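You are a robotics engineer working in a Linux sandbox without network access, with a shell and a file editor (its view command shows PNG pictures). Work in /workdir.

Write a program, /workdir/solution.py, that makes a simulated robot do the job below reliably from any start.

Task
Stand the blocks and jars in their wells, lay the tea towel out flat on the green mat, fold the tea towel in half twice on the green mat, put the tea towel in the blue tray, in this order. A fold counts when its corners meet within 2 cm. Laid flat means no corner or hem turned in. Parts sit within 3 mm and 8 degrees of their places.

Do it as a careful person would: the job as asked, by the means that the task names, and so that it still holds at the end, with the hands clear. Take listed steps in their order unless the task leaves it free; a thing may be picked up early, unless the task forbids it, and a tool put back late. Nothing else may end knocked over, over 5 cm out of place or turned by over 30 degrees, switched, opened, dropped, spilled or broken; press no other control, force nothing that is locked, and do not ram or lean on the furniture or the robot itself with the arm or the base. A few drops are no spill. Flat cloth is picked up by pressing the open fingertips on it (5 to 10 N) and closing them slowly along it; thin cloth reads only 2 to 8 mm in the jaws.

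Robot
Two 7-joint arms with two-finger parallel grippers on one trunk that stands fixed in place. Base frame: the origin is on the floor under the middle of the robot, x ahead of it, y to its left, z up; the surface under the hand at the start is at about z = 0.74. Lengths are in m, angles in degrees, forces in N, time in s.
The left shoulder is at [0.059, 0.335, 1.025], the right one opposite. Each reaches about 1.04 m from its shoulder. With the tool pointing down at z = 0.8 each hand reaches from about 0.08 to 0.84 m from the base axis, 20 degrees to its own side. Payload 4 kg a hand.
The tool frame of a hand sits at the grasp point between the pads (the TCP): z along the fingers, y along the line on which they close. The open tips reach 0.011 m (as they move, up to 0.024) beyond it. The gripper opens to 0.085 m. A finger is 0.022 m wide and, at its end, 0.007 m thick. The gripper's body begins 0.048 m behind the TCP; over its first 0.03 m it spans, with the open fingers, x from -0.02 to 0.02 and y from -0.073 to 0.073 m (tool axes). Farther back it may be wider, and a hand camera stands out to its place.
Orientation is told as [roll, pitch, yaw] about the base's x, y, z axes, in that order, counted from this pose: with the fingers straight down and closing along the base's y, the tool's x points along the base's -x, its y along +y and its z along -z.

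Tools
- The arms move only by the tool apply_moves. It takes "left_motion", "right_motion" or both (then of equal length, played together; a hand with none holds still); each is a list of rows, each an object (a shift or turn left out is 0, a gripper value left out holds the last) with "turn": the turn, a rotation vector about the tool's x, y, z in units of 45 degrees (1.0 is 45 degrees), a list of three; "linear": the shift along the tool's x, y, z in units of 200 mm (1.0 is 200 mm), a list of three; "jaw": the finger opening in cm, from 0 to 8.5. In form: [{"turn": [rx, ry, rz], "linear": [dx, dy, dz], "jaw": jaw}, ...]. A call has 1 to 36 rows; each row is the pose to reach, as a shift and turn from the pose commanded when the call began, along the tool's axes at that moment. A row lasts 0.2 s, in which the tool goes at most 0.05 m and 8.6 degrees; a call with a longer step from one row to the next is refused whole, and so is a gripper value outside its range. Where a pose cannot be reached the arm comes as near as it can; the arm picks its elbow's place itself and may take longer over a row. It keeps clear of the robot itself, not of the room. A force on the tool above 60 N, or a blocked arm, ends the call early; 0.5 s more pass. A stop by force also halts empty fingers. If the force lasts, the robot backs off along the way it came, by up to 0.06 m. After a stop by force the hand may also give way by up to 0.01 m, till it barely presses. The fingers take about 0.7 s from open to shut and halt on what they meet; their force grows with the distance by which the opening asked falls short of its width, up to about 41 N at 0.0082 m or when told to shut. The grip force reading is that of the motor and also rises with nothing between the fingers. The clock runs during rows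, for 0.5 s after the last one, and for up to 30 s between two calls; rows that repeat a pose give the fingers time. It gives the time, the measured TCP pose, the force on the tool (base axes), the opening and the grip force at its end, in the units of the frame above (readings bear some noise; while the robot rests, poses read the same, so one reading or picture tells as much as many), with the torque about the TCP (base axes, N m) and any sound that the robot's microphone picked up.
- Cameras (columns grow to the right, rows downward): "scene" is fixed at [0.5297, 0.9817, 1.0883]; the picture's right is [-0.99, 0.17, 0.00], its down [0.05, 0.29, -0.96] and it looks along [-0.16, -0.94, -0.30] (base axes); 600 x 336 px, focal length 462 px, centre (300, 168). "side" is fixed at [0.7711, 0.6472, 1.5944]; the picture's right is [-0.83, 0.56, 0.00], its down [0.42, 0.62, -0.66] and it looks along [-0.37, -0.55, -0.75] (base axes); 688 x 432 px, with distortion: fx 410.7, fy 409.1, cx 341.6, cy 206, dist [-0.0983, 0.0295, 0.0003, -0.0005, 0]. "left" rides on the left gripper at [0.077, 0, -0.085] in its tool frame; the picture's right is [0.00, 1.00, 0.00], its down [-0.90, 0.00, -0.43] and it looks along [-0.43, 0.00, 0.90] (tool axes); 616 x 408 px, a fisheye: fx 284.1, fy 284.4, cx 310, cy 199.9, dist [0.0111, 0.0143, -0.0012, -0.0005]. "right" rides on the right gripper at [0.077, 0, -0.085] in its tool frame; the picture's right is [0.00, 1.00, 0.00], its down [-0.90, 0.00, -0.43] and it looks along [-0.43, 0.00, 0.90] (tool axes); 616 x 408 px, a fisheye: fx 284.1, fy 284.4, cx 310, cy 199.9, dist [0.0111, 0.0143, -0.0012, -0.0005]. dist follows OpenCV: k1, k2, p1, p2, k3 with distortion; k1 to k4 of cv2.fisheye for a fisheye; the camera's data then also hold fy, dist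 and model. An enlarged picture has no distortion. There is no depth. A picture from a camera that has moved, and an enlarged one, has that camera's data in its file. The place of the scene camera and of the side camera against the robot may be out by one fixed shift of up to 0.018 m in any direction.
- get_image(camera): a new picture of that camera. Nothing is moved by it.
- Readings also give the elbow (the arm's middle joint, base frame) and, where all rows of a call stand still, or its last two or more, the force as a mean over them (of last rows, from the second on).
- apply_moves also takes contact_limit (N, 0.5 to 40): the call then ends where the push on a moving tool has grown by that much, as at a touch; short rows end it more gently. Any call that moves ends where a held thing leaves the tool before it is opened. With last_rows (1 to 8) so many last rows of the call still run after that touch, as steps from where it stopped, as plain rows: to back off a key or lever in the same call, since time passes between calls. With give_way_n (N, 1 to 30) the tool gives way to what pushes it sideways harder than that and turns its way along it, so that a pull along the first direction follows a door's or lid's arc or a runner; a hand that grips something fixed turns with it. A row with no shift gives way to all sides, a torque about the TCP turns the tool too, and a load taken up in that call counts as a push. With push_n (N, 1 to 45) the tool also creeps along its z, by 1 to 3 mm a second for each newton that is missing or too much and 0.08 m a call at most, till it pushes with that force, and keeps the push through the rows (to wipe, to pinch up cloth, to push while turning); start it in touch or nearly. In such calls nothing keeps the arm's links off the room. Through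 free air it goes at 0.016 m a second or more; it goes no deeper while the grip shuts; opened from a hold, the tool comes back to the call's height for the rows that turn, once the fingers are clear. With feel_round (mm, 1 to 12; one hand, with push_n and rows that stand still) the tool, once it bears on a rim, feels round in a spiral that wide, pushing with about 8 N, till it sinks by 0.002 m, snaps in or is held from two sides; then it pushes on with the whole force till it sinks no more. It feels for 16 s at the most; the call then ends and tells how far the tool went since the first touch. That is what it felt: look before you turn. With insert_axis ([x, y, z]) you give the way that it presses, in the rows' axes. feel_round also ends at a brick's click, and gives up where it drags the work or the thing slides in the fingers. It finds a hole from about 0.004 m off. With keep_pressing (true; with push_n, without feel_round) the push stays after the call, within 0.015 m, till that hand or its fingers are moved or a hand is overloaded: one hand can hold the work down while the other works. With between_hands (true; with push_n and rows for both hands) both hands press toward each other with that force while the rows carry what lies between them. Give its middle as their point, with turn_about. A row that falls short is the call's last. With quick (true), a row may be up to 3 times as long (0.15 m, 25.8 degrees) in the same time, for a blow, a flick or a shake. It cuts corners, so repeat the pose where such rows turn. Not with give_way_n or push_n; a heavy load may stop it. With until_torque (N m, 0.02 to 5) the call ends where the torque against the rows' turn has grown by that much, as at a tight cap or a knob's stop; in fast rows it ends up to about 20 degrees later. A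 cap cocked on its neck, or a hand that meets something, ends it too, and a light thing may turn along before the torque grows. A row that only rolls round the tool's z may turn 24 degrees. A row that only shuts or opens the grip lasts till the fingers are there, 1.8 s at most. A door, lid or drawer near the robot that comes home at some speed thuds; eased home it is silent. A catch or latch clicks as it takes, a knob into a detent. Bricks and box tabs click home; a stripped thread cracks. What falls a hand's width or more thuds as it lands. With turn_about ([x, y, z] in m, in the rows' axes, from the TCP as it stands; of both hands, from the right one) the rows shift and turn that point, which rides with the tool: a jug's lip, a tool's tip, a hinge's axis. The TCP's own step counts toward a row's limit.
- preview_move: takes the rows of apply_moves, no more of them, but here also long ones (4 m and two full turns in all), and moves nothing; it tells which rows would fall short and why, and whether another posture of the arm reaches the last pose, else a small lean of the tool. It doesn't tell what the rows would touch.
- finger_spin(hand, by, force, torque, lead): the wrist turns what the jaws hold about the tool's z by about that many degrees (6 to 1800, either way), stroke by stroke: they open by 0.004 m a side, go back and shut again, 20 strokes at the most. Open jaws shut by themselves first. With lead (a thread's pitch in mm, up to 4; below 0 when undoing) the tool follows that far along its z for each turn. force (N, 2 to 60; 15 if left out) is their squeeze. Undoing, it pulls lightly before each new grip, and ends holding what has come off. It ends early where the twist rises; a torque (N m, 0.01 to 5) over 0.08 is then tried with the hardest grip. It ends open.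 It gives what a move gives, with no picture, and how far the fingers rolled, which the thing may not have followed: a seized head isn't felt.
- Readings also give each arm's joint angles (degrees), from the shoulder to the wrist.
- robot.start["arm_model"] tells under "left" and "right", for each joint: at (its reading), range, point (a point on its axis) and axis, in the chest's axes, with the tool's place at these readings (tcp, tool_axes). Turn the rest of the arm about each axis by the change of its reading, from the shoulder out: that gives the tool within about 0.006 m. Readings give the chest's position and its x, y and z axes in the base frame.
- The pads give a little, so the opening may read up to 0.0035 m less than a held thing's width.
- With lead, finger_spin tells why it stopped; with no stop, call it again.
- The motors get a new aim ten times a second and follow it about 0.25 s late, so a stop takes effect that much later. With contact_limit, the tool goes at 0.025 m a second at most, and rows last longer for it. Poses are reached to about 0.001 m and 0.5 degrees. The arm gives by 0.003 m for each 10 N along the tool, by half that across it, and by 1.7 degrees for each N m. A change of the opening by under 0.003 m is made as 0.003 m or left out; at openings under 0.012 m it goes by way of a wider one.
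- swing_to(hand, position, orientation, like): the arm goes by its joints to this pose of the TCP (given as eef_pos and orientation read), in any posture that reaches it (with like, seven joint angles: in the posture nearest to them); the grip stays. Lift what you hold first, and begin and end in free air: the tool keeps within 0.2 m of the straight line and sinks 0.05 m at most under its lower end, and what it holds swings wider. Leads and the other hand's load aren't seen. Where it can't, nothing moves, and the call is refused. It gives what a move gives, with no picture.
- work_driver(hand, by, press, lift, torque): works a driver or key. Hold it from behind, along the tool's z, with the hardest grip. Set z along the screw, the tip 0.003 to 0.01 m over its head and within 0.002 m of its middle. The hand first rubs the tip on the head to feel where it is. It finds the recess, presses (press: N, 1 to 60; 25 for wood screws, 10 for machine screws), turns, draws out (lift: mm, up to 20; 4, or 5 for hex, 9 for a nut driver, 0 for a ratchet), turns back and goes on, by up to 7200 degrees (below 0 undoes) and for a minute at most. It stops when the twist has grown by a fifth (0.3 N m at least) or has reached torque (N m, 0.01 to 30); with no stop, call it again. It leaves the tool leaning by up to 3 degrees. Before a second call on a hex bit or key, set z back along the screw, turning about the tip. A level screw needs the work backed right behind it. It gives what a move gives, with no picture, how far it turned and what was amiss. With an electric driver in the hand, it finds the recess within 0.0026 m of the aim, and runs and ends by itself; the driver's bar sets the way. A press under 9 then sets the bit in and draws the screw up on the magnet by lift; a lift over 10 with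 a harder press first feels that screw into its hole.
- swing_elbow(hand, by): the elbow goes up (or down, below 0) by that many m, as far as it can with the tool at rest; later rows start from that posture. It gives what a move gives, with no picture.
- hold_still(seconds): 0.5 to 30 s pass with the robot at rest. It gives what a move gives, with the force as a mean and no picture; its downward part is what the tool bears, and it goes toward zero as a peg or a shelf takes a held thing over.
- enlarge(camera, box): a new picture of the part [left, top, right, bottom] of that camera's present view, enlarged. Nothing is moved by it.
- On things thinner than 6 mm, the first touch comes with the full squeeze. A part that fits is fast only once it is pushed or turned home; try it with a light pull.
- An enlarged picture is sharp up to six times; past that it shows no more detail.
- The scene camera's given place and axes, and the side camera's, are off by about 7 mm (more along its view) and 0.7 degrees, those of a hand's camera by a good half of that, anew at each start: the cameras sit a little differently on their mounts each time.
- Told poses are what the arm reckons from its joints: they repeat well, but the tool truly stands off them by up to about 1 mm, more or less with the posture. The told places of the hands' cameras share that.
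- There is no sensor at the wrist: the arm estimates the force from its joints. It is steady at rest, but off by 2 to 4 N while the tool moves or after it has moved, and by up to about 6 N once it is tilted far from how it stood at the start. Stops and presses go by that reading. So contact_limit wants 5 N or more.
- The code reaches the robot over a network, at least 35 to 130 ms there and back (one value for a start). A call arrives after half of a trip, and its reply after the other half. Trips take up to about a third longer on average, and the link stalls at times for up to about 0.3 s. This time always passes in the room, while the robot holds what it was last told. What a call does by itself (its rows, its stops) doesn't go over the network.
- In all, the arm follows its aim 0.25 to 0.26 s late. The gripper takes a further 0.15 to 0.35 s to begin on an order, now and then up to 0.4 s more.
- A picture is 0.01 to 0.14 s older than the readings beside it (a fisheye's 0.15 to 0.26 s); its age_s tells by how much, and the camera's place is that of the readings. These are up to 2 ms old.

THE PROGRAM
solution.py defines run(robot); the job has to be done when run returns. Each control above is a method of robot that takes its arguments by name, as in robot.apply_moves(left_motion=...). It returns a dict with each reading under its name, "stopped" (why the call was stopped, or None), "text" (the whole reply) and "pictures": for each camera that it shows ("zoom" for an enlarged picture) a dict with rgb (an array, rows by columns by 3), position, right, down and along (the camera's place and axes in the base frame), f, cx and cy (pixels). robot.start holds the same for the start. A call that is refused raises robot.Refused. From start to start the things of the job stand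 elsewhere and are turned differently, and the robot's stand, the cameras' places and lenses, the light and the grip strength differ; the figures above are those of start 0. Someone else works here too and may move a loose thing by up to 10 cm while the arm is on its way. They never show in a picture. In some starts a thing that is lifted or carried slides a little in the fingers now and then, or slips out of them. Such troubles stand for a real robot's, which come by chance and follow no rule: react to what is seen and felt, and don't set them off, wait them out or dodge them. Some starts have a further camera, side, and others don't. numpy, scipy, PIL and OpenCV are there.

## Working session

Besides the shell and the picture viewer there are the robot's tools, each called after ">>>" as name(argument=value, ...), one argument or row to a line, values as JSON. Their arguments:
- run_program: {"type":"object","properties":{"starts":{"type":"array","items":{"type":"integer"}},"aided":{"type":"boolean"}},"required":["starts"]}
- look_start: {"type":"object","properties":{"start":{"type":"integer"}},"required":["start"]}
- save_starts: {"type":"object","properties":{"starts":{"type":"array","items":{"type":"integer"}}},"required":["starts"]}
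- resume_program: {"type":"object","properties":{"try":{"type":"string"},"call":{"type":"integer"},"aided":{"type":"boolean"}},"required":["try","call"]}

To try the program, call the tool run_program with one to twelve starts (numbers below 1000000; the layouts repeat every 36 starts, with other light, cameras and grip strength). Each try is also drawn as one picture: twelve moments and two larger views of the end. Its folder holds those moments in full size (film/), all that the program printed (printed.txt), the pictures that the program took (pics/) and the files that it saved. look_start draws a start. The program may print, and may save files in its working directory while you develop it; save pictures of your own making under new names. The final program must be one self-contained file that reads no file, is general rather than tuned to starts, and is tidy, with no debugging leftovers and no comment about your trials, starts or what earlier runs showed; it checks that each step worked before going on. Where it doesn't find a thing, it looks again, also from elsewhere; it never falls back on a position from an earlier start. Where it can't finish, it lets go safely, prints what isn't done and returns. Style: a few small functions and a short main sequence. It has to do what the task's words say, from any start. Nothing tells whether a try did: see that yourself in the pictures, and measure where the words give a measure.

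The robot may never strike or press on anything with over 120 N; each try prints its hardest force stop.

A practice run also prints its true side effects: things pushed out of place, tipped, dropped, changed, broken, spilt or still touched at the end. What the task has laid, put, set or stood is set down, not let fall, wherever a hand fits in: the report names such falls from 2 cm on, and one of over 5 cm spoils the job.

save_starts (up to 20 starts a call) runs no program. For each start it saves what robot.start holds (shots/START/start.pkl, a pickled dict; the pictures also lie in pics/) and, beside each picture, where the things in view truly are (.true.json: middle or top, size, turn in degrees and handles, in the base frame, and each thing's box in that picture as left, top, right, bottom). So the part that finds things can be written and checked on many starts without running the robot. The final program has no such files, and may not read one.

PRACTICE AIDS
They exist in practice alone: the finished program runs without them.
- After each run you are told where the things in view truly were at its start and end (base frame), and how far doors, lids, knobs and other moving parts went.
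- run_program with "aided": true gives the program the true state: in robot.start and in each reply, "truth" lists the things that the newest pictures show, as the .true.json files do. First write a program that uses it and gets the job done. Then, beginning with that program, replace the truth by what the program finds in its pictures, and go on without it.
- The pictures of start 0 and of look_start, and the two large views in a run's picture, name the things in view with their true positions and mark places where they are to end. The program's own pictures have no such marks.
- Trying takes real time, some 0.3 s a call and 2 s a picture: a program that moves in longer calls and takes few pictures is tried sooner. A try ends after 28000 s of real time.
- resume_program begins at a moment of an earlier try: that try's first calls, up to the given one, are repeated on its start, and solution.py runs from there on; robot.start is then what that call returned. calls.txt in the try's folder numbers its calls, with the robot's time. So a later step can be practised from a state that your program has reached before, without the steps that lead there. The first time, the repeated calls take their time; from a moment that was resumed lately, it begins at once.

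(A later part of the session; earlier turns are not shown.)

```bash
cd /workdir && sed -n 1,330p src/towel.py
```

```text
# ---------------------------------------------------------------- seeing the towel

TOWEL_LONG, TOWEL_SHORT = 0.456, 0.316
ONCE_FOLDED, TWICE_FOLDED = (TOWEL_LONG / 2, TOWEL_SHORT), (TOWEL_LONG / 2, TOWEL_SHORT / 2)
STRIPE_INSET = 0.019
TRAY_SIZE, TRAY_FLOOR, TRAY_TOP = np.array([0.215, 0.28]), 0.744, 0.77
PRINT_PITCH = np.array([0.0845, 0.088])


@dataclass
class Tip:
    """A point of the towel's outline. At a true corner `hem` runs along the striped hem and `side` down the other."""
    place: np.ndarray
    hem: np.ndarray
    side: np.ndarray
    likeness: float

    @property
    def is_corner(self):
        return self.likeness > 0.75


@dataclass
class Hem:
    """A long hem of the spread towel: its left and right ends, the spot where most cloth is missing, and how much."""
    ends: tuple
    worst: np.ndarray
    fault: float

    @property
    def middle(self):
        return (self.ends[0].place + self.ends[1].place) / 2

    @property
    def length(self):
        return np.linalg.norm(self.ends[0].place - self.ends[1].place)

    @property
    def outward(self):
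        return -unit(self.ends[0].side + self.ends[1].side)


def cloth_colours(rgb, view):
    """Which of a view's colours are the towel's orange, and which its pale ground; glare on the table is paler too."""
    red, blue = tints(rgb)
    glare = rgb[..., 1] > 250 * view.gain[1]
    return (red > 0.75) & (blue < -0.1), (red > 0.22) & (blue > 0.06 * glare) & (rgb[..., 1] > 10)


class Towel:
    """The towel as seen from above."""

    def __init__(self, view, mat, spot, z=TABLE_Z + 0.002):
        self.top = top = TopView(view, spot + 0.06 * mat.ahead, (0.68, 0.80), z)
        rgb, local = cv2.GaussianBlur(top.rgb, (0, 0), 0.8), mat.local(top.xy)
        on_table = top.clear & (local[..., 0] > -MAT_SIZE[0] / 2 - 0.02) & (local[..., 1] < MAT_SIZE[1] / 2 + 0.008)
        self.orange, pale = (colour & on_table for colour in cloth_colours(rgb, view))
        self.mask = ndimage.binary_fill_holes(largest(opened(~opened(~(pale | self.orange), 5), 5)))
        self.area = self.mask.sum() * 1e-6
        if self.area < 0.006:
            raise Trouble("the towel is not in view")
        self.orange &= self.mask
        self.dark = self.mask & (rgb[..., 1] < 0.5 * np.median(rgb[self.mask, 1]))
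        self.rim = top.place(outline(self.mask))
        self.middle = top.xy[self.mask].mean(0)
        self.is_cut_off = ndimage.binary_dilation(self.mask, iterations=6)[~top.clear].any()
        self.motifs = self.find_motifs()
        self.tips = list(self.find_tips(22, 125))
        self.tips += [tip for tip in self.find_tips(50, 120)
                      if all(np.linalg.norm(tip.place - other.place) > 0.035 for other in self.tips)]
        self.corners = [tip for tip in self.tips if tip.is_corner]

    def find_tips(self, arm, widest):
        """The points at which the outline, taken `arm` millimetres to either side, makes an angle under `widest`."""
        run = np.concatenate([[0], np.cumsum(np.linalg.norm(np.diff(self.rim, axis=0), axis=1))])
        rim = np.column_stack([np.interp(np.arange(0, run[-1], 0.001), run, self.rim[:, k]) for k in (0, 1)])
        rim = ndimage.gaussian_filter1d(rim, 1.0, axis=0, mode="wrap")
        on, back = (np.roll(rim, -steps, axis=0) - rim for steps in (arm, -arm))
        angle = np.degrees(np.arctan2(on[:, 1] * back[:, 0] - on[:, 0] * back[:, 1], (on * back).sum(1))) % 360
        for i in np.flatnonzero((angle == ndimage.minimum_filter1d(angle, 35, mode="wrap")) & (angle < widest)):
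            sides = [unit(rim[(i + (arm + 8) * way) % len(rim)] - rim[(i + (arm - 16) * way) % len(rim)]) for way in (1, -1)]
            options = [Tip(rim[i], hem, side, self.corner_likeness(rim[i], hem, side))
                       for hem, side in (sides, sides[::-1])]
            yield max(options, key=lambda tip: tip.likeness)

    def corner_likeness(self, place, hem, side):
        """Near 1 for a right angle with the stripe along `hem`; more if the print is in its place, less if too near."""
        def orange(along, inward):
            return self.top.read(self.orange, place + along[:, None, None] * hem + inward[:, None] * side)
        along = np.linspace(0.005, 0.035, 11)
        stripe = orange(along, STRIPE_INSET + np.linspace(-0.004, 0.004, 9)).max(1).mean()
        stray = orange(along, np.array([0.006, 0.033])).mean()
        pumpkin = orange(np.linspace(0.05, 0.075, 6), np.linspace(0.06, 0.085, 6)).mean()
        too_near = orange(np.linspace(0.004, 0.026, 6), np.linspace(0.055, 0.085, 6)).mean()
        return stripe - stray - 2 * max(abs(hem @ side) - 0.25, 0) + 0.3 * min(pumpkin, 0.5) - min(3 * too_near, 0.5)

    def find_motifs(self):
        """The middles of the printed pumpkins and bats."""
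        labels, _ = ndimage.label(ndimage.binary_fill_holes(self.orange | self.dark))
        spots = [self.top.xy[box][labels[box] == i + 1] for i, box in enumerate(ndimage.find_objects(labels))]
        return np.array([spot.mean(0) for spot in spots if len(spot) > 120 and np.ptp(spot, axis=0).max() < 0.05
                         and np.linalg.eigvalsh(np.cov(spot.T))[0] > 0.0026 ** 2]).reshape(-1, 2)

    def frame(self):
        """The middle of the smallest rectangle round the towel and the direction of its side nearest to y."""
        middle, _, angle = cv2.minAreaRect(np.float32(self.rim * 1000))
        return np.array(middle) / 1000, direction(wrap(angle, 90) + 90)

    def nearest(self, point):
        """The point of the outline that is nearest to the given one."""
        return self.rim[np.argmin(np.linalg.norm(self.rim - point, axis=1))]

    def covers(self, point):
        return self.top.read(self.mask, point[None])[0] > 0.5

    def edge(self, start, way):
        """Where the cloth ends, going from a point on it."""
        line = start + np.arange(0, 0.5, 0.0005)[:, None] * way
        return line[np.argmax(self.top.read(self.mask, line) < 0.5)]

    def stripe_along(self, corner, end):
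        """The share of the way from a corner to the other end of its hem on which the stripe shows."""
        inward = left_of(unit(end - corner.place))
        inward *= np.sign(inward @ corner.side)
        band = np.linspace(corner.place, end, 40)[:, None] + np.linspace(-0.02, 0.05, 36)[:, None] * inward
        return self.top.read(self.orange, band).max(1).mean()

    def long_hem(self, tips):
        """The two ends of a striped hem that lies on top, one of them a true corner; None if there is none."""
        found = []
        for corner, tip in product(tips, repeat=2):
            length, way = np.linalg.norm(tip.place - corner.place), unit(tip.place - corner.place)
            if corner.is_corner and 0.34 < length < TOWEL_LONG + 0.03 and way @ corner.hem > 0.88:
                inward = left_of(way) * np.sign(left_of(way) @ corner.side)
                if not (tip.is_corner and tip.hem @ way < -0.8 and tip.side @ inward > 0):
                    tip = Tip(tip.place, -way, inward, 0.0)
                stripe = self.stripe_along(corner, tip.place)
                if stripe > 0.75 and (tip.is_corner or length > 0.38):
                    found.append((stripe + 0.5 * tip.is_corner + 3 * min(length, 0.45), corner, tip))
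        return max(found, key=lambda entry: entry[0])[1:] if found else None

    def ear(self, held, outward):
        """On the towel laid double along its diagonal, the corner whose long hem runs on top to the held one."""
        tips = [tip for tip in self.tips if 0.3 < np.linalg.norm(held - tip.place) < 0.48 and (tip.place - held) @ outward > 0.06
                and tip.likeness > 0.5 and tip.hem @ unit(held - tip.place) > 0.8
                and self.stripe_along(tip, tip.place + 0.75 * (held - tip.place)) > 0.7]
        return max(tips, key=lambda tip: tip.likeness, default=None)

    def is_folded_to(self, size, slack):
        """Whether the outline is a full rectangle of about that size, so that no layer sticks out or is turned in."""
        box = cv2.minAreaRect(np.float32(self.rim * 1000))
        excess = np.sort(box[1]) / 1000 - np.sort(size)
        gaps = [np.linalg.norm(self.nearest(corner) - corner) for corner in cv2.boxPoints(box) / 1000]
        log('shape', excess * 1000, np.array(gaps).round(3) * 1000, self.area / np.prod(size))
        return np.abs(excess).max() < slack + 0.004 and max(gaps) < slack and (size == ONCE_FOLDED or self.corner_gap() < slack)

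    def corner_gap(self):
        """On the twice folded towel, how far the top layer's corner, found by its print, lies back from the outline's."""
        line = self.frame()[1]
        if not len(self.motifs):
            return np.inf
        outward, pumpkin = left_of(line), self.motifs[np.argmax(self.motifs @ (line + left_of(line) / 2))]
        scan = pumpkin + 0.04 * line + np.arange(0, 0.09, 0.001)[:, None] * outward
        stripe = scan[np.argmax(self.top.read(self.orange, scan) > 0.5)] + 0.002 * outward
        own = np.array([pumpkin @ line + TOWEL_LONG / 2 - 2 * PRINT_PITCH[0], stripe @ outward + STRIPE_INSET])
        rim = self.rim @ np.column_stack([line, outward])
        distances = np.linalg.norm(rim - own, axis=1)
        gap = rim[distances < max(0.03, distances.min() + 0.02)].max(0) - own
        log('gap', gap * 1000)
        return np.linalg.norm(gap)

    def place_motifs(self):
        """Where the motifs in view belong on the flat towel, lengthwise and across; None unless most show, in order."""
        if len(self.motifs) < 11:
            return None
        middle, line = self.frame()
        offsets = self.motifs - min(self.motifs, key=lambda motif: np.linalg.norm(motif - middle))
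        cells = np.round(offsets @ np.column_stack([line, -left_of(line)]) / PRINT_PITCH)
        own, seen = pdist(cells * PRINT_PITCH), pdist(self.motifs)
        in_order = (np.abs(cells) <= (2, 1)).all() and own.min() > 0 and np.abs(seen - own)[own < 0.1].max() < 0.02
        return cells * PRINT_PITCH if in_order else None

    def shear(self):
        """Above 0 if the spread towel's print is drawn out toward the far left corner, below 0 if toward the far right."""
        fit = np.linalg.lstsq(np.insert(self.place_motifs(), 2, 1, axis=1), self.motifs)[0]
        return unit(fit[0]) @ unit(fit[1])

    def spread_hems(self):
        """The near and the far hem, judged by where the print says they should be."""
        own = self.place_motifs()
        return [] if own is None else [self.hem_by_print(own, self.motifs, row) for row in (-1, 1)]

    def hem_by_print(self, own, seen, row):
        def edge_point(spot):
            """Where a spot of the towel's edge should lie, going by the motifs near it, and the towel's axes there."""
            weights = np.exp(-np.linalg.norm(own - spot, axis=1, keepdims=True) / 0.06)
            fit = np.linalg.lstsq(weights * np.insert(own - spot, 2, 1, axis=1), weights * seen)[0]
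            nearest = np.argmin(np.linalg.norm(own - spot, axis=1))
            axes = np.array([unit(fit[0]), unit(fit[1])])
            return seen[nearest] + (spot - own[nearest]) @ axes, axes

        def missing(point):
            return 0.0 if self.covers(point) else np.linalg.norm(self.nearest(point) - point)

        half = np.array([TOWEL_LONG, row * TOWEL_SHORT]) / 2
        spots = [half * (share, 1) for share in np.linspace(-1, 1, 11)] + [half * (end, share) for end in (1, -1) for share in (0, 0.5)]
        ends = []
        for end in (1, -1):
            corner, axes = edge_point(half * (end, 1))
            inward = -end * axes[0], -row * axes[1]
            ends.append(Tip(self.nearest(corner - 0.02 * sum(inward)), *inward, 1.0))
        worst = max((edge_point(spot)[0] for spot in spots), key=missing)
        return Hem(tuple(ends), worst, missing(worst))


def is_tray_blue(rgb):
    red, blue = tints(rgb)
    return (blue > 0.27) & (red < 0.25) & (rgb[..., 2] > 50)


def tray_in(view, spot):
    """The tray, if the view shows its far rim from end to end."""
    top = TopView(view, spot, (0.7, 0.7), TRAY_TOP)
    points = top.xy[largest(opened(is_tray_blue(cv2.GaussianBlur(top.rgb, (0, 0), 1.0)), 5))]
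    if len(points) < 3000:
        return None
    square = Frame(np.zeros(2), wrap(cv2.minAreaRect(np.float32(points) * 1000)[2], 90))
    ahead, left = square.local(points).T
    tray = Frame(square.place(ahead.max() - TRAY_SIZE[0] / 2, (left.min() + left.max()) / 2), square.turn)
    log('TRAY', tray.middle, tray.turn, np.ptp(ahead), np.ptp(left))
    return tray if abs(np.ptp(left) - TRAY_SIZE[1]) < 0.02 else None


def tray_shift(view, tray):
    """How far the tray has moved, from a view in which cloth and fingers hide much of it."""
    top = TopView(view, tray.middle, (0.56, 0.56), TRAY_TOP)
    rgb, shifts = cv2.GaussianBlur(top.rgb, (0, 0), 1.0), top.xy - tray.middle
    bare = (tints(rgb)[1] < 0.1) & ~np.any(cloth_colours(rgb, view), axis=0)
    evidence = top.clear * (np.float32(is_tray_blue(rgb)) - bare)
    covered = cv2.filter2D(evidence, -1, np.float32((np.abs(tray.local(top.xy)) < TRAY_SIZE / 2).all(2)), borderType=cv2.BORDER_CONSTANT)
    shift = shifts.reshape(-1, 2)[np.argmax(covered - 25000 * np.linalg.norm(shifts, axis=2))]
    dbg_tray(top, evidence, tray, shift)
    return shift


# ---------------------------------------------------------------- handling the towel

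TOUCH_Z = 0.762
PINCH, DEEP_PINCH = 0.048, 0.056
EDGE_INSET, EDGE_GAP = 0.018, 0.005
OPENING = (0.15, 0.3, 0.55, 0.8, 1, 1)
ARC = ((0.155, 0.09), (0.11, 0.11), (0.065, 0.095), (0.022, 0.052), (0.009, 0.035), (0, 0.015))


@dataclass
class Pinch:
    """Fingers set down `width` apart about `middle`; while they close along `way` the hand shifts and tilts."""
    middle: np.ndarray
    way: np.ndarray
    yaw: float = -180.0
    shift: np.ndarray = field(default_factory=lambda: np.zeros(2))
    width: float = PINCH
    hem: np.ndarray = None
    lean: np.ndarray = field(default_factory=lambda: np.zeros(2))
    tilt: float = 0.0
    level: float = TABLE_Z


def edge_pinch(edge, inward, yaw, width):
    """One finger pins the layers while the other, set on the mat beside their edge, pushes them all up against it."""
    return Pinch(edge + (width / 2 - EDGE_GAP) * inward, inward, yaw, inward * width / 2, width, lean=2.3 * inward, tilt=2.0)


def pinches_on_far_edge(towel):
    middle, line = towel.frame()
    outward = -left_of(line)
    ends = {hand: towel.edge(towel.edge(middle, outward) - 0.03 * outward, SIDE[hand] * line) for hand in HANDS}
    return {hand: edge_pinch(towel.edge(ends[hand] - EDGE_INSET * SIDE[hand] * line, outward), -outward, yaw, PINCH)
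            for hand, yaw in zip(HANDS, (-90, -270))}


def stroke(middle, outward, yaw, layers):
    """One finger pins the cloth while the other sweeps away from it, over whatever is turned back."""
    return Pinch(middle, outward, yaw, -0.007 * outward, 0.014, lean=2 * outward, level=TABLE_Z + 0.002 * layers)


def corner_pinch(tip):
    """One finger pins the hem while the other sweeps the corner up against it."""
    middle = tip.place + (PINCH / 2 + 0.006) * tip.hem + 0.011 * tip.side
    return Pinch(middle, tip.hem, shift=tip.hem * PINCH / 2, hem=tip.hem)


def tip_pinch(place, inward):
    return Pinch(place + (PINCH / 2 + 0.006) * inward, inward, hem=inward)


class TowelWork:
    def __init__(self, arms, eyes, mat):
        self.arms, self.eyes, self.mat = arms, eyes, mat
        self.tray = self.find_tray()
        self.bed = Frame(mat.place(0, np.clip(self.tray_edge + 0.015 + TOWEL_LONG / 2, 0, 0.036)), mat.turn)
        self.square, self.wiped = {}, None

    @property
    def tray_edge(self):
        """How far to the left of the mat's middle the tray reaches."""
        return max(self.mat.local(self.tray.place(end * TRAY_SIZE[0] / 2, TRAY_SIZE[1] / 2))[1] for end in (1, -1))

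    def find_tray(self):
        park(self.arms, "left")
        for ahead, left in ((-0.06, -0.40), (-0.06, -0.52), (-0.06, -0.28), (0.08, -0.40), (-0.18, -0.40)):
            spot = self.mat.place(ahead, left)
            tray = tray_in(self.eyes["right"].look(at(spot, TRAY_TOP), -180, 0.38, 40), spot)
            if tray:
                return tray
        raise Trouble("the blue tray was not found")

    def gap_to_tray(self, place):
        return (np.abs(self.tray.local(place)) - TRAY_SIZE / 2).max()

    def look(self, hand, spot, z=TABLE_Z + 0.002):
        towel = Towel(self.eyes[hand].look(at(spot, TABLE_Z), self.mat.turn - 180, 0.40, 38, 11), self.mat, spot, z)
        dbg_towel(self, towel)
        return towel

    def survey(self):
        """Sees the whole towel, wherever on the table it lies."""
        def look(spot):
```

```bash
cd /workdir && sed -n 331,700p src/towel.py
```

```text
            hand = "right" if self.gap_to_tray(spot) < 0.03 else "left"
            park(self.arms, OTHER[hand])
            return self.look(hand, spot)

        for spot in (self.mat.middle, self.tray.middle, self.mat.place(0.25), self.mat.place(0, 0.15)):
            try:
                towel = look(spot)
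                return look(towel.middle) if towel.is_cut_off else towel
            except Trouble:
                continue
        raise Trouble("the towel was not found")

    def touch_pose(self, hand, pinch):
        """The pose in which the fingertips just meet the cloth, clear of the tray's rim."""
        yaw = easy_yaw(hand, pinch.middle, heading(pinch.way) + 90, near=pinch.yaw)
        gap = min(self.gap_to_tray(pinch.middle + end * (pinch.width / 2 + 0.008) * pinch.way) for end in (1, -1))
        point = at(pinch.middle + self.tray.left * max(0.012 - gap, 0), pinch.level)
        if self.gap_to_tray(pinch.middle) < 0:
            point = at(pinch.middle, TRAY_FLOOR + 0.008)
        pose = Pose(point + (tip_reach(pinch.width) + 0.0005) * UP, yaw, pinch.lean, pinch.width)
        pose = reachable(hand, pose, left_of(pinch.way))
        sideways = pose.lean - (pose.lean @ pinch.way) * pinch.way
        rise = 0.0001 * np.linalg.norm(pose.lean) + 0.0005 * abs(pose.lean @ pinch.way)
        return pose.moved(at(0.0002 * sideways - 0.02 * pose.axes[:2, 2], rise))

    def is_clear_of_rim(self, pose, pinch):
        gaps = [self.gap_to_tray(pose.pos[:2] + end * (pinch.width / 2 + 0.008) * pinch.way) for end in (1, -1)]
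        return min(gaps) > 0.008 or max(gaps) < -0.025

    def can_reach(self, pinches):
        poses = {hand: self.touch_pose(hand, pinch) for hand, pinch in pinches.items()}
        return all(arm_margin(hand, pose) > -4 and self.is_clear_of_rim(pose, pinches[hand]) for hand, pose in poses.items())

    def touch_down(self, pinches):
        poses = {hand: self.touch_pose(hand, pinch) for hand, pinch in pinches.items()}
        if not all(self.is_clear_of_rim(pose, pinches[hand]) for hand, pose in poses.items()):
            raise Trouble("the tray's rim is in the way")
        for hand in sorted(poses, key=lambda hand: hand != "left"):
            if pinches[hand].hem is not None:
                self.square[hand] = poses[hand].yaw - wrap(heading(pinches[hand].hem) - heading(-SIDE[hand] * self.mat.left))
            self.arms.travel(hand, reachable(hand, poses[hand].moved(0.06 * UP)))
        self.arms.go({hand: pose.moved(0.01 * UP) for hand, pose in poses.items()})
        self.arms.move(poses, step=0.005)

    def work_fingers(self, pinches, shares, push):
        """Closes or spreads the fingertips along the cloth; a share is the opening as a part of the pinch's width."""
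        def row(pose, pinch, share):
            done = shares[0] - share
            return pose.moved(at(pinch.shift * done, 0), jaw=pinch.width * share, lean=pose.lean + pinch.way * pinch.tilt * done)

        return self.arms.play({hand: [row(self.arms.pose(hand), pinch, share) for share in shares]
                               for hand, pinch in pinches.items()}, push_n=push)

    def pinch(self, pinches, steps=3):
        self.touch_down(pinches)
        share = 1.0
        for _ in range(3):
            if not self.work_fingers(pinches, (share, share, *np.linspace(share, 0, steps + 1), 0), 7):
                break
            share = min(max(self.arms.width(hand) / pinch.width for hand, pinch in pinches.items()), 1.0)
        if max(self.arms.width(hand) for hand in pinches) > 0.01:
            self.arms.rest()
        self.check_hold(pinches)

    def sweep(self, strokes, spread):
        self.touch_down(strokes)
        self.work_fingers(strokes, (1, 1, 1, *np.linspace(1, spread, int(3 * spread))), 7)
        self.rise(0.06, strokes)

    def check_hold(self, hands):
        for hand in hands:
            if self.arms.width(hand) < 0.0009:
                raise Trouble(f"the {hand} hand has no cloth")

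    def rise(self, height, hands=HANDS):
        self.arms.go({hand: reachable(hand, self.arms.pose(hand).moved(height * UP)) for hand in hands}, step=0.03)

    def release(self, hands=HANDS):
        self.arms.set_jaws({hand: 0.035 for hand in hands})
        self.rise(0.06, hands)

    def carry(self, middles, line, span=None, step=0.03, lean=np.zeros(2)):
        """Takes both hands through the middle points, on `line` (from right to left); `span` also squares them up."""
        poses = {hand: self.arms.pose(hand) for hand in HANDS}
        between = poses["left"].pos - poses["right"].pos
        half = at(line, 0) * (span or min(np.linalg.norm(between), 0.42)) / 2
        yaws = self.square if span else {hand: pose.yaw + wrap(heading(line) - heading(between))
                                         for hand, pose in poses.items()}
        self.arms.go({hand: [reachable(hand, Pose(middle + SIDE[hand] * half, yaws[hand], lean)) for middle in middles]
                      for hand in HANDS}, step=step)
        self.check_hold(HANDS)

    def stretch(self, line, most, slack):
        """Moves the hands apart till the cloth between them is taut, and back by `slack`."""
        def apart(by):
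            return {hand: self.arms.pose(hand).moved(at(line, 0) * SIDE[hand] * by / 2) for hand in HANDS}

        self.arms.move(apart(most), step=0.004, contact_limit=5)
        log('taut', float(np.linalg.norm(self.arms.pose('left').pos-self.arms.pose('right').pos)))
        self.arms.move(apart(-slack))

    def drape(self, end, way, line, hang, travel, span=None, lean=np.zeros(2), lead=0.03):
        """Lets what hangs from both hands trail onto the table, the hands going along `way` to `end`."""
        start, top = end - way * travel, TABLE_Z + hang + 0.025
        here = (self.arms.pose("left").pos + self.arms.pose("right").pos) / 2
        self.carry(np.linspace(at((here[:2] + 2 * start) / 3, top + 0.02), at(start, top), 3), line, span, lean=lean)
        if span:
            self.stretch(line, 0.48 - span, 0.01)
        else:
            self.arms.rest()
        slope = np.linspace(at(start + way * lead, top - 0.03), at(end - way * 0.03, TOUCH_Z + 0.028), 6)
        self.carry([*slope, at(end, TOUCH_Z + 0.009)], line, step=0.02, lean=lean)

    def trail(self, hand, hang):
        """Hangs the towel from one hand, at most `hang` long, and trails it onto the mat toward that hand's side."""
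        ahead = np.clip(0.47 - self.mat.middle[0], -0.07, 0.05)

        def stations(*places):
            return {hand: [reachable(hand, Pose(at(self.bed.place(ahead, SIDE[hand] * left), TABLE_Z + hang + rise), self.square[hand]))
                           for left, rise in places]}

        self.rise(0.1, [hand])
        self.arms.go(stations((-0.12, -0.2), (-0.12, -0.08), (-0.12, 0.04)), step=0.035)
        self.arms.rest(1.0)
        self.arms.go(stations((-0.07, -0.01), (0.06, -0.11), (0.20, -0.21)), step=0.022)
        self.check_hold([hand])

    def take_tail(self, hand):
        """Takes the end of the towel that trails from the other hand."""
        towel = self.look(hand, self.mat.place(self.mat.local(self.arms.pose(OTHER[hand]).pos[:2])[0], SIDE[hand] * 0.08))
        tail = towel.rim[np.argmax(SIDE[hand] * towel.rim @ self.mat.left)]
        if SIDE[hand] * self.bed.local(tail)[1] < -0.08:
            raise Trouble("the towel does not hang out")
        tips = [tip for tip in towel.corners if np.linalg.norm(tip.place - tail) < 0.03]
        if tips and -SIDE[hand] * tips[0].hem @ self.mat.left > 0.3:
            self.pinch({hand: corner_pinch(tips[0])})
        else:
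            nearby = towel.mask & (np.linalg.norm(towel.top.xy - tail, axis=2) < 0.06)
            self.pinch({hand: tip_pinch(tail, unit(towel.top.xy[nearby].mean(0) - tail))})
        self.rise(0.12, [hand])

    def holds_on(self, towel, tips):
        """For each tip within reach, the best first: the hand, its pinch and the side of the hem that the cloth is on."""
        holds = []
        for tip in [*tips, *(Tip(towel.middle, way, way, 0.0) for way in (self.mat.left, -self.mat.left))]:
            if tip.is_corner:
                hand = "left" if tip.hem @ self.mat.left < 0 else "right"
                side = np.sign(left_of(tip.hem) @ tip.side) * SIDE[hand]
                holds.append((9 + tip.likeness + 0.1 * side, hand, corner_pinch(tip), side, True))
            hand = "left" if self.bed.local(tip.place)[1] > 0 else "right"
            merit = np.linalg.norm(tip.place - towel.middle) + 0.05 * tip.likeness
            holds.append((merit, hand, tip_pinch(tip.place, unit(tip.hem + tip.side)), -1, False))
        holds = [hold for _, *hold in sorted(holds, key=lambda hold: -hold[0])]
        return [hold for hold in holds if self.can_reach({hold[0]: hold[1]})] or holds

    def pull_out(self, hand, pinch, side, is_corner):
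        """Draws the towel out between a tip and the end that hangs lowest from it, and lays it down so.

        From a corner that is the diagonal, and if the corner's long hem comes to lie on top, that is taken next."""
        way = side * self.mat.ahead
        park(self.arms, OTHER[hand])
        self.pinch({hand: pinch})
        self.trail(hand, 0.51 if is_corner else 0.45)
        self.take_tail(OTHER[hand])
        end = self.bed.place(max(0.2, 0.7 - self.mat.middle[0]) if side > 0 else -0.14)
        self.drape(end, way, self.mat.left, 0.25, 0.36, 0.36 if is_corner else 0.28)
        self.release([OTHER[hand]])
        spot = end - 0.16 * way - SIDE[hand] * 0.05 * self.mat.left
        ear = self.look(OTHER[hand], spot).ear(self.arms.pose(hand).pos[:2], -way) if is_corner else None
        if ear:
            self.pinch({OTHER[hand]: corner_pinch(ear)})
            self.lay_out(-way)
        else:
            self.release([hand])

    def lay_out(self, way):
        """Lays the towel on the mat by the long hem that the hands hold, that hem leading along `way`."""
        self.rise(0.08)
        away = way @ self.mat.ahead > 0
        end = self.bed.middle + way * (TOWEL_SHORT / 2 + (0.012 if away else -0.008))
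        room = end[0] - 0.21 if away else 0.86 - end[0]
        end = end + way * max(0.41 - room, 0)
        self.drape(end, way, self.mat.left, 0.335, np.clip(room, 0.41, 0.46), 0.29)
        wipe = [(0, 0), (0, 0), (0.5, 0), (1, 0), *((1, shift) for shift in np.linspace(0, 0.03, 6))]
        self.arms.play({hand: [self.arms.pose(hand).moved(at(SIDE[hand] * self.mat.left * shift, 0), jaw=PINCH * share)
                               for share, shift in wipe] for hand in HANDS}, push_n=4)
        self.rise(0.06)

    def lay_by_hem(self, left, right, turn_over):
        self.pinch({"left": corner_pinch(left), "right": corner_pinch(right)})
        outward = self.mat.ahead * np.sign(left_of(left.place - right.place) @ (left.side + right.side))
        self.lay_out(-outward if turn_over else outward)

    def wipe(self, towel, hem):
        """Sweeps open what is turned in at a hem's worst spot."""
        outward = unit(hem.worst - towel.nearest(hem.worst))
        hand = "left" if self.bed.local(hem.worst)[1] > 0 else "right"
        park(self.arms, OTHER[hand])
        self.wiped = hem.worst - hem.fault / 2 * outward
        self.sweep({hand: stroke(hem.worst - (2 * min(hem.fault, 0.042) + 0.024) * outward, outward, -180, 1)}, 6)

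    def shifts_for(self, hem):
        """How both ends of a hem have to go, sideways and outward, to lie taut in their places on the mat."""
        way = self.mat.ahead * np.sign(hem.outward @ self.mat.ahead)
        goal = self.bed.middle + way * max(TOWEL_SHORT / 2 - 0.003, *((tip.place - self.bed.middle) @ way + 0.003 for tip in hem.ends))
        return [goal + SIDE[hand] * self.mat.left * (TOWEL_LONG / 2 + 0.003) - tip.place for hand, tip in zip(HANDS, hem.ends)]

    def slide(self, hem):
        """Presses on both ends of a hem and draws it taut and to its place; the rest of the towel follows."""
        self.touch_down({hand: Pinch(tip.place + 0.034 * tip.hem + 0.014 * tip.side, tip.hem, width=0.04)
                         for hand, tip in zip(HANDS, hem.ends)})
        shifts = self.shifts_for(hem)
        rows = min(2 + int(max(map(np.linalg.norm, shifts)) / 0.006), 30)
        self.arms.play({hand: [self.arms.pose(hand).moved(at(shift * share, 0)) for share in (0, 0, *np.linspace(0, 1, rows))]
                        for hand, shift in zip(HANDS, shifts)}, push_n=5)
        self.rise(0.06)

    def is_on_bed(self, hem):
        return hem.length > TOWEL_LONG - 0.01 and all(
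            (np.abs(self.mat.local(tip.place)) < MAT_SIZE / 2 - 0.002).all() and abs(self.bed.local(tip.place)[1]) < TOWEL_LONG / 2 + 0.014
            for tip in hem.ends)

    def flatten_step(self, towel, history):
        """Does what the towel needs next to lie flat on the mat, and names that; None if it lies so."""
        def count(step, since):
            return list(takewhile(lambda done: done not in since, reversed(history))).count(step)

        hems, laid = sorted(towel.spread_hems(), key=lambda hem: hem.fault), ("lay", "turn", "pull")
        fault, mishaps = hems[1].fault if hems else np.inf, count("mishap", since=("slide", *laid))
        slides, wipes, lays = count("slide", since=laid), count("wipe", since=laid), count("lay", since=("pull",))
        if fault < (0.009 if slides < 3 else 0.012) and len(towel.motifs) == 15 and all(map(self.is_on_bed, hems)):
            # Sheared this way, the lower layer of the first fold juts out by about what it loses round the second.
            log('shear', towel.shear() * 456)
            if towel.shear() < 0 or "turn" in history or mishaps:
                return None
            self.lay_by_hem(*hems[0].ends, turn_over=True)
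            return "turn"
        is_stubborn = 0.012 < fault < 0.065 and (slides >= 2 or (fault > 0.03 and lays))
        if is_stubborn and not mishaps and (not wipes or (wipes < 4 and towel.covers(self.wiped))):
            self.wipe(towel, hems[1])
            return "wipe"
        if slides + mishaps - wipes < (5 if fault < 0.012 else 2 if fault < 0.03 else 0):
            self.slide(max(hems, key=lambda hem: hem.fault + max(map(np.linalg.norm, self.shifts_for(hem)))))
            return "slide"
        tips = [tip for tip in towel.tips if self.mat.local(tip.place)[0] > -0.202]
        ends = hems[0].ends if hems and hems[0].fault < 0.02 else towel.long_hem(tips) or ()
        ends = sorted(ends, key=lambda tip: -tip.place @ self.mat.left)
        if (ends and towel.area > 0.06 and lays < 4 and mishaps < 2
                and self.can_reach(dict(zip(HANDS, map(corner_pinch, ends))))):
            self.lay_by_hem(*ends, turn_over=bool(wipes))
            return "lay"
        holds = self.holds_on(towel, tips)
        self.pull_out(*holds[mishaps // 2 % len(holds)])
        return "pull"

    def flatten(self):
        history = []
        while len(history) < VAR['steps']:
            towel = self.survey()
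            try:
                history.append(self.flatten_step(towel, history))
            except Trouble as trouble:
                print(f"Trying again: {trouble}.")
                log('TROUBLE', trouble)
                history.append("mishap")
                self.put_down()
            log('==', history[-1])
            if history[-1] is None:
                return towel
        raise Trouble("the towel does not lie flat")

    def put_down(self):
        """After a mishap, lowers onto the mat whatever cloth the hands still hold, and lets go."""
        poses = {hand: self.arms.pose(hand) for hand in HANDS if 0.0009 < self.arms.width(hand) < 0.015}
        for hand in HANDS:
            if hand not in poses:
                self.arms.set_jaws({hand: 0.035})
                park(self.arms, hand)
        middle = np.mean([pose.pos for pose in poses.values()] or [np.zeros(3)], axis=0)
        if middle[2] > TOUCH_Z + 0.03:
            path = at(self.bed.place(-0.04), max(middle[2], 0.95)), at(self.bed.place(0.08), TOUCH_Z + 0.015)
            self.arms.move({hand: [reachable(hand, Pose(point + at(pose.pos - middle, 0), pose.yaw)) for point in path]
                            for hand, pose in poses.items()}, step=0.025)
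        if poses:
            self.release(poses)

    def check_fold(self, size):
        towel = self.survey()
        dbg_rel(self, 'checked')
        if not towel.is_folded_to(size, 0.017 if size == ONCE_FOLDED else 0.02):
            raise Trouble("the corners of a fold do not meet")
        return towel

    def fold_across(self, towel):
        """Pinches both long hems at their middles, lifts the towel so that it hangs double and lays it down."""
        middle, lengthwise = towel.frame()
        column = towel.motifs[np.argsort(np.abs((towel.motifs - middle) @ lengthwise))[:3]]
        near, centre, far = column[np.argsort(column @ self.mat.ahead)]
        way, across, pinches = -self.mat.left, unit(far - near), {}
        # On a far mat both hands lean alike, which keeps the near one clear of the far one's arm.
        lean = across * np.degrees(np.arcsin(max(middle[0] - 0.46, 0) / HAND_LENGTH))
        for hand, motif in (("left", far), ("right", near)):
            outward = unit(motif - centre)
            # A leaning fingertip touches with its rear corner, which belongs close to the hem.
            inset = 0.015 - np.clip(0.002 * lean @ outward, 0, 0.008)
            pinches[hand] = Pinch(towel.edge(motif, outward) - inset * outward - VAR['bias'] * way, left_of(across), lean=lean)
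        self.pinch(pinches, 10)
        dbg_1(self, 'pinched')
        self.rise(0.26)
        dbg_1(self, 'hang')
        crease = max(-TOWEL_LONG / 4 - self.mat.middle[1], 0.02 - MAT_SIZE[1] / 2, self.tray_edge + 0.045)
        self.drape(self.mat.place(np.clip(0.48 - self.mat.middle[0], -0.01, 0.02), crease), way, self.mat.ahead, 0.222, 0.32,
                   lean=lean, lead=0.08)
        dbg_1(self, 'laid')
        self.release()
        return self.check_fold(ONCE_FOLDED)

    def shift(self, by):
        self.arms.go({hand: reachable(hand, self.arms.pose(hand).moved(by)) for hand in HANDS}, step=0.012)

    def is_left_behind(self, hand, outward):
        """Whether cloth still lies on the mat where the fingers have just peeled an edge up."""
        below = self.arms.pose(hand).pos[:2]
        spots = [at(below + out * outward + SIDE[hand] * aside * self.mat.left, TABLE_Z)
                 for out, aside in product(np.linspace(0.038, 0.056, 7), np.linspace(-0.026, 0.004, 11))]
        view = self.eyes[hand].picture(spots[0], 20)
        pixels = view.project(np.array(spots))
        colours = sample(cv2.GaussianBlur(view.rgb, (0, 0), 1.5), pixels[sample(view.clear, pixels) > 0.5])
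        dbg_spots(self, view, pixels)
        log('behind', hand, len(colours), np.any(cloth_colours(colours, view), axis=0).sum(), self.arms.width(hand))
        return np.any(cloth_colours(colours, view), axis=0).sum() > 0.3 * max(len(colours), 10)

    def lay_edge(self, outward):
        """Lets the gathered edge spring open, pins it with one finger of each hand and sweeps the other over it."""
        poses = {hand: self.arms.pose(hand) for hand in HANDS}
        dbg_x(self, 'down')
        self.arms.play({hand: [pose.moved(at(outward * VAR['out'] * share, 0), jaw=0.08 * share) for share in OPENING]
                        for hand, pose in poses.items()})
        dbg_x(self, 'open')
        self.rise(0.045)
        dbg_x(self, 'off')
        self.sweep({hand: stroke(pose.pos[:2] + 0.007 * outward, outward, pose.yaw, 4) for hand, pose in poses.items()}, 3.8)
        dbg_x(self, 'ironed')

    def lift_far_edge(self, towel):
        """Peels up both layers of the far edge, and tries again if one stays behind; gives the towel as it lay."""
        for _ in range(3):
            pinches = pinches_on_far_edge(towel)
            outward = -pinches["right"].way
            self.pinch(pinches, 13)
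            dbg_x(self, 'pinched', 0.06)
            self.shift(at(-0.035 * outward, 0.05))
            if not any([self.is_left_behind(hand, outward) for hand in HANDS]):
                return towel
            dbg_x(self, 'missed')
            self.shift(at(0.04 * outward, -0.034))
            self.lay_edge(outward)
            towel = self.check_fold(ONCE_FOLDED)
        raise Trouble("the layers of the towel could not be picked up together")

    def fold_again(self, towel):
        """Takes the far edge of the once folded towel over in an arc and lays it on the near edge."""
        towel = self.lift_far_edge(towel)
        (middle, line), paths = towel.frame(), {}
        near, far = (towel.edge(middle + end * 0.13 * left_of(line), line) for end in (1, -1))
        outward = unit(near - far)
        log('skew', heading(outward) - heading(left_of(line)))
        for hand in HANDS:
            pose = self.arms.pose(hand)
            # The upper layers creep toward the closed end when the towel is drawn along, so they start a little ahead.
```

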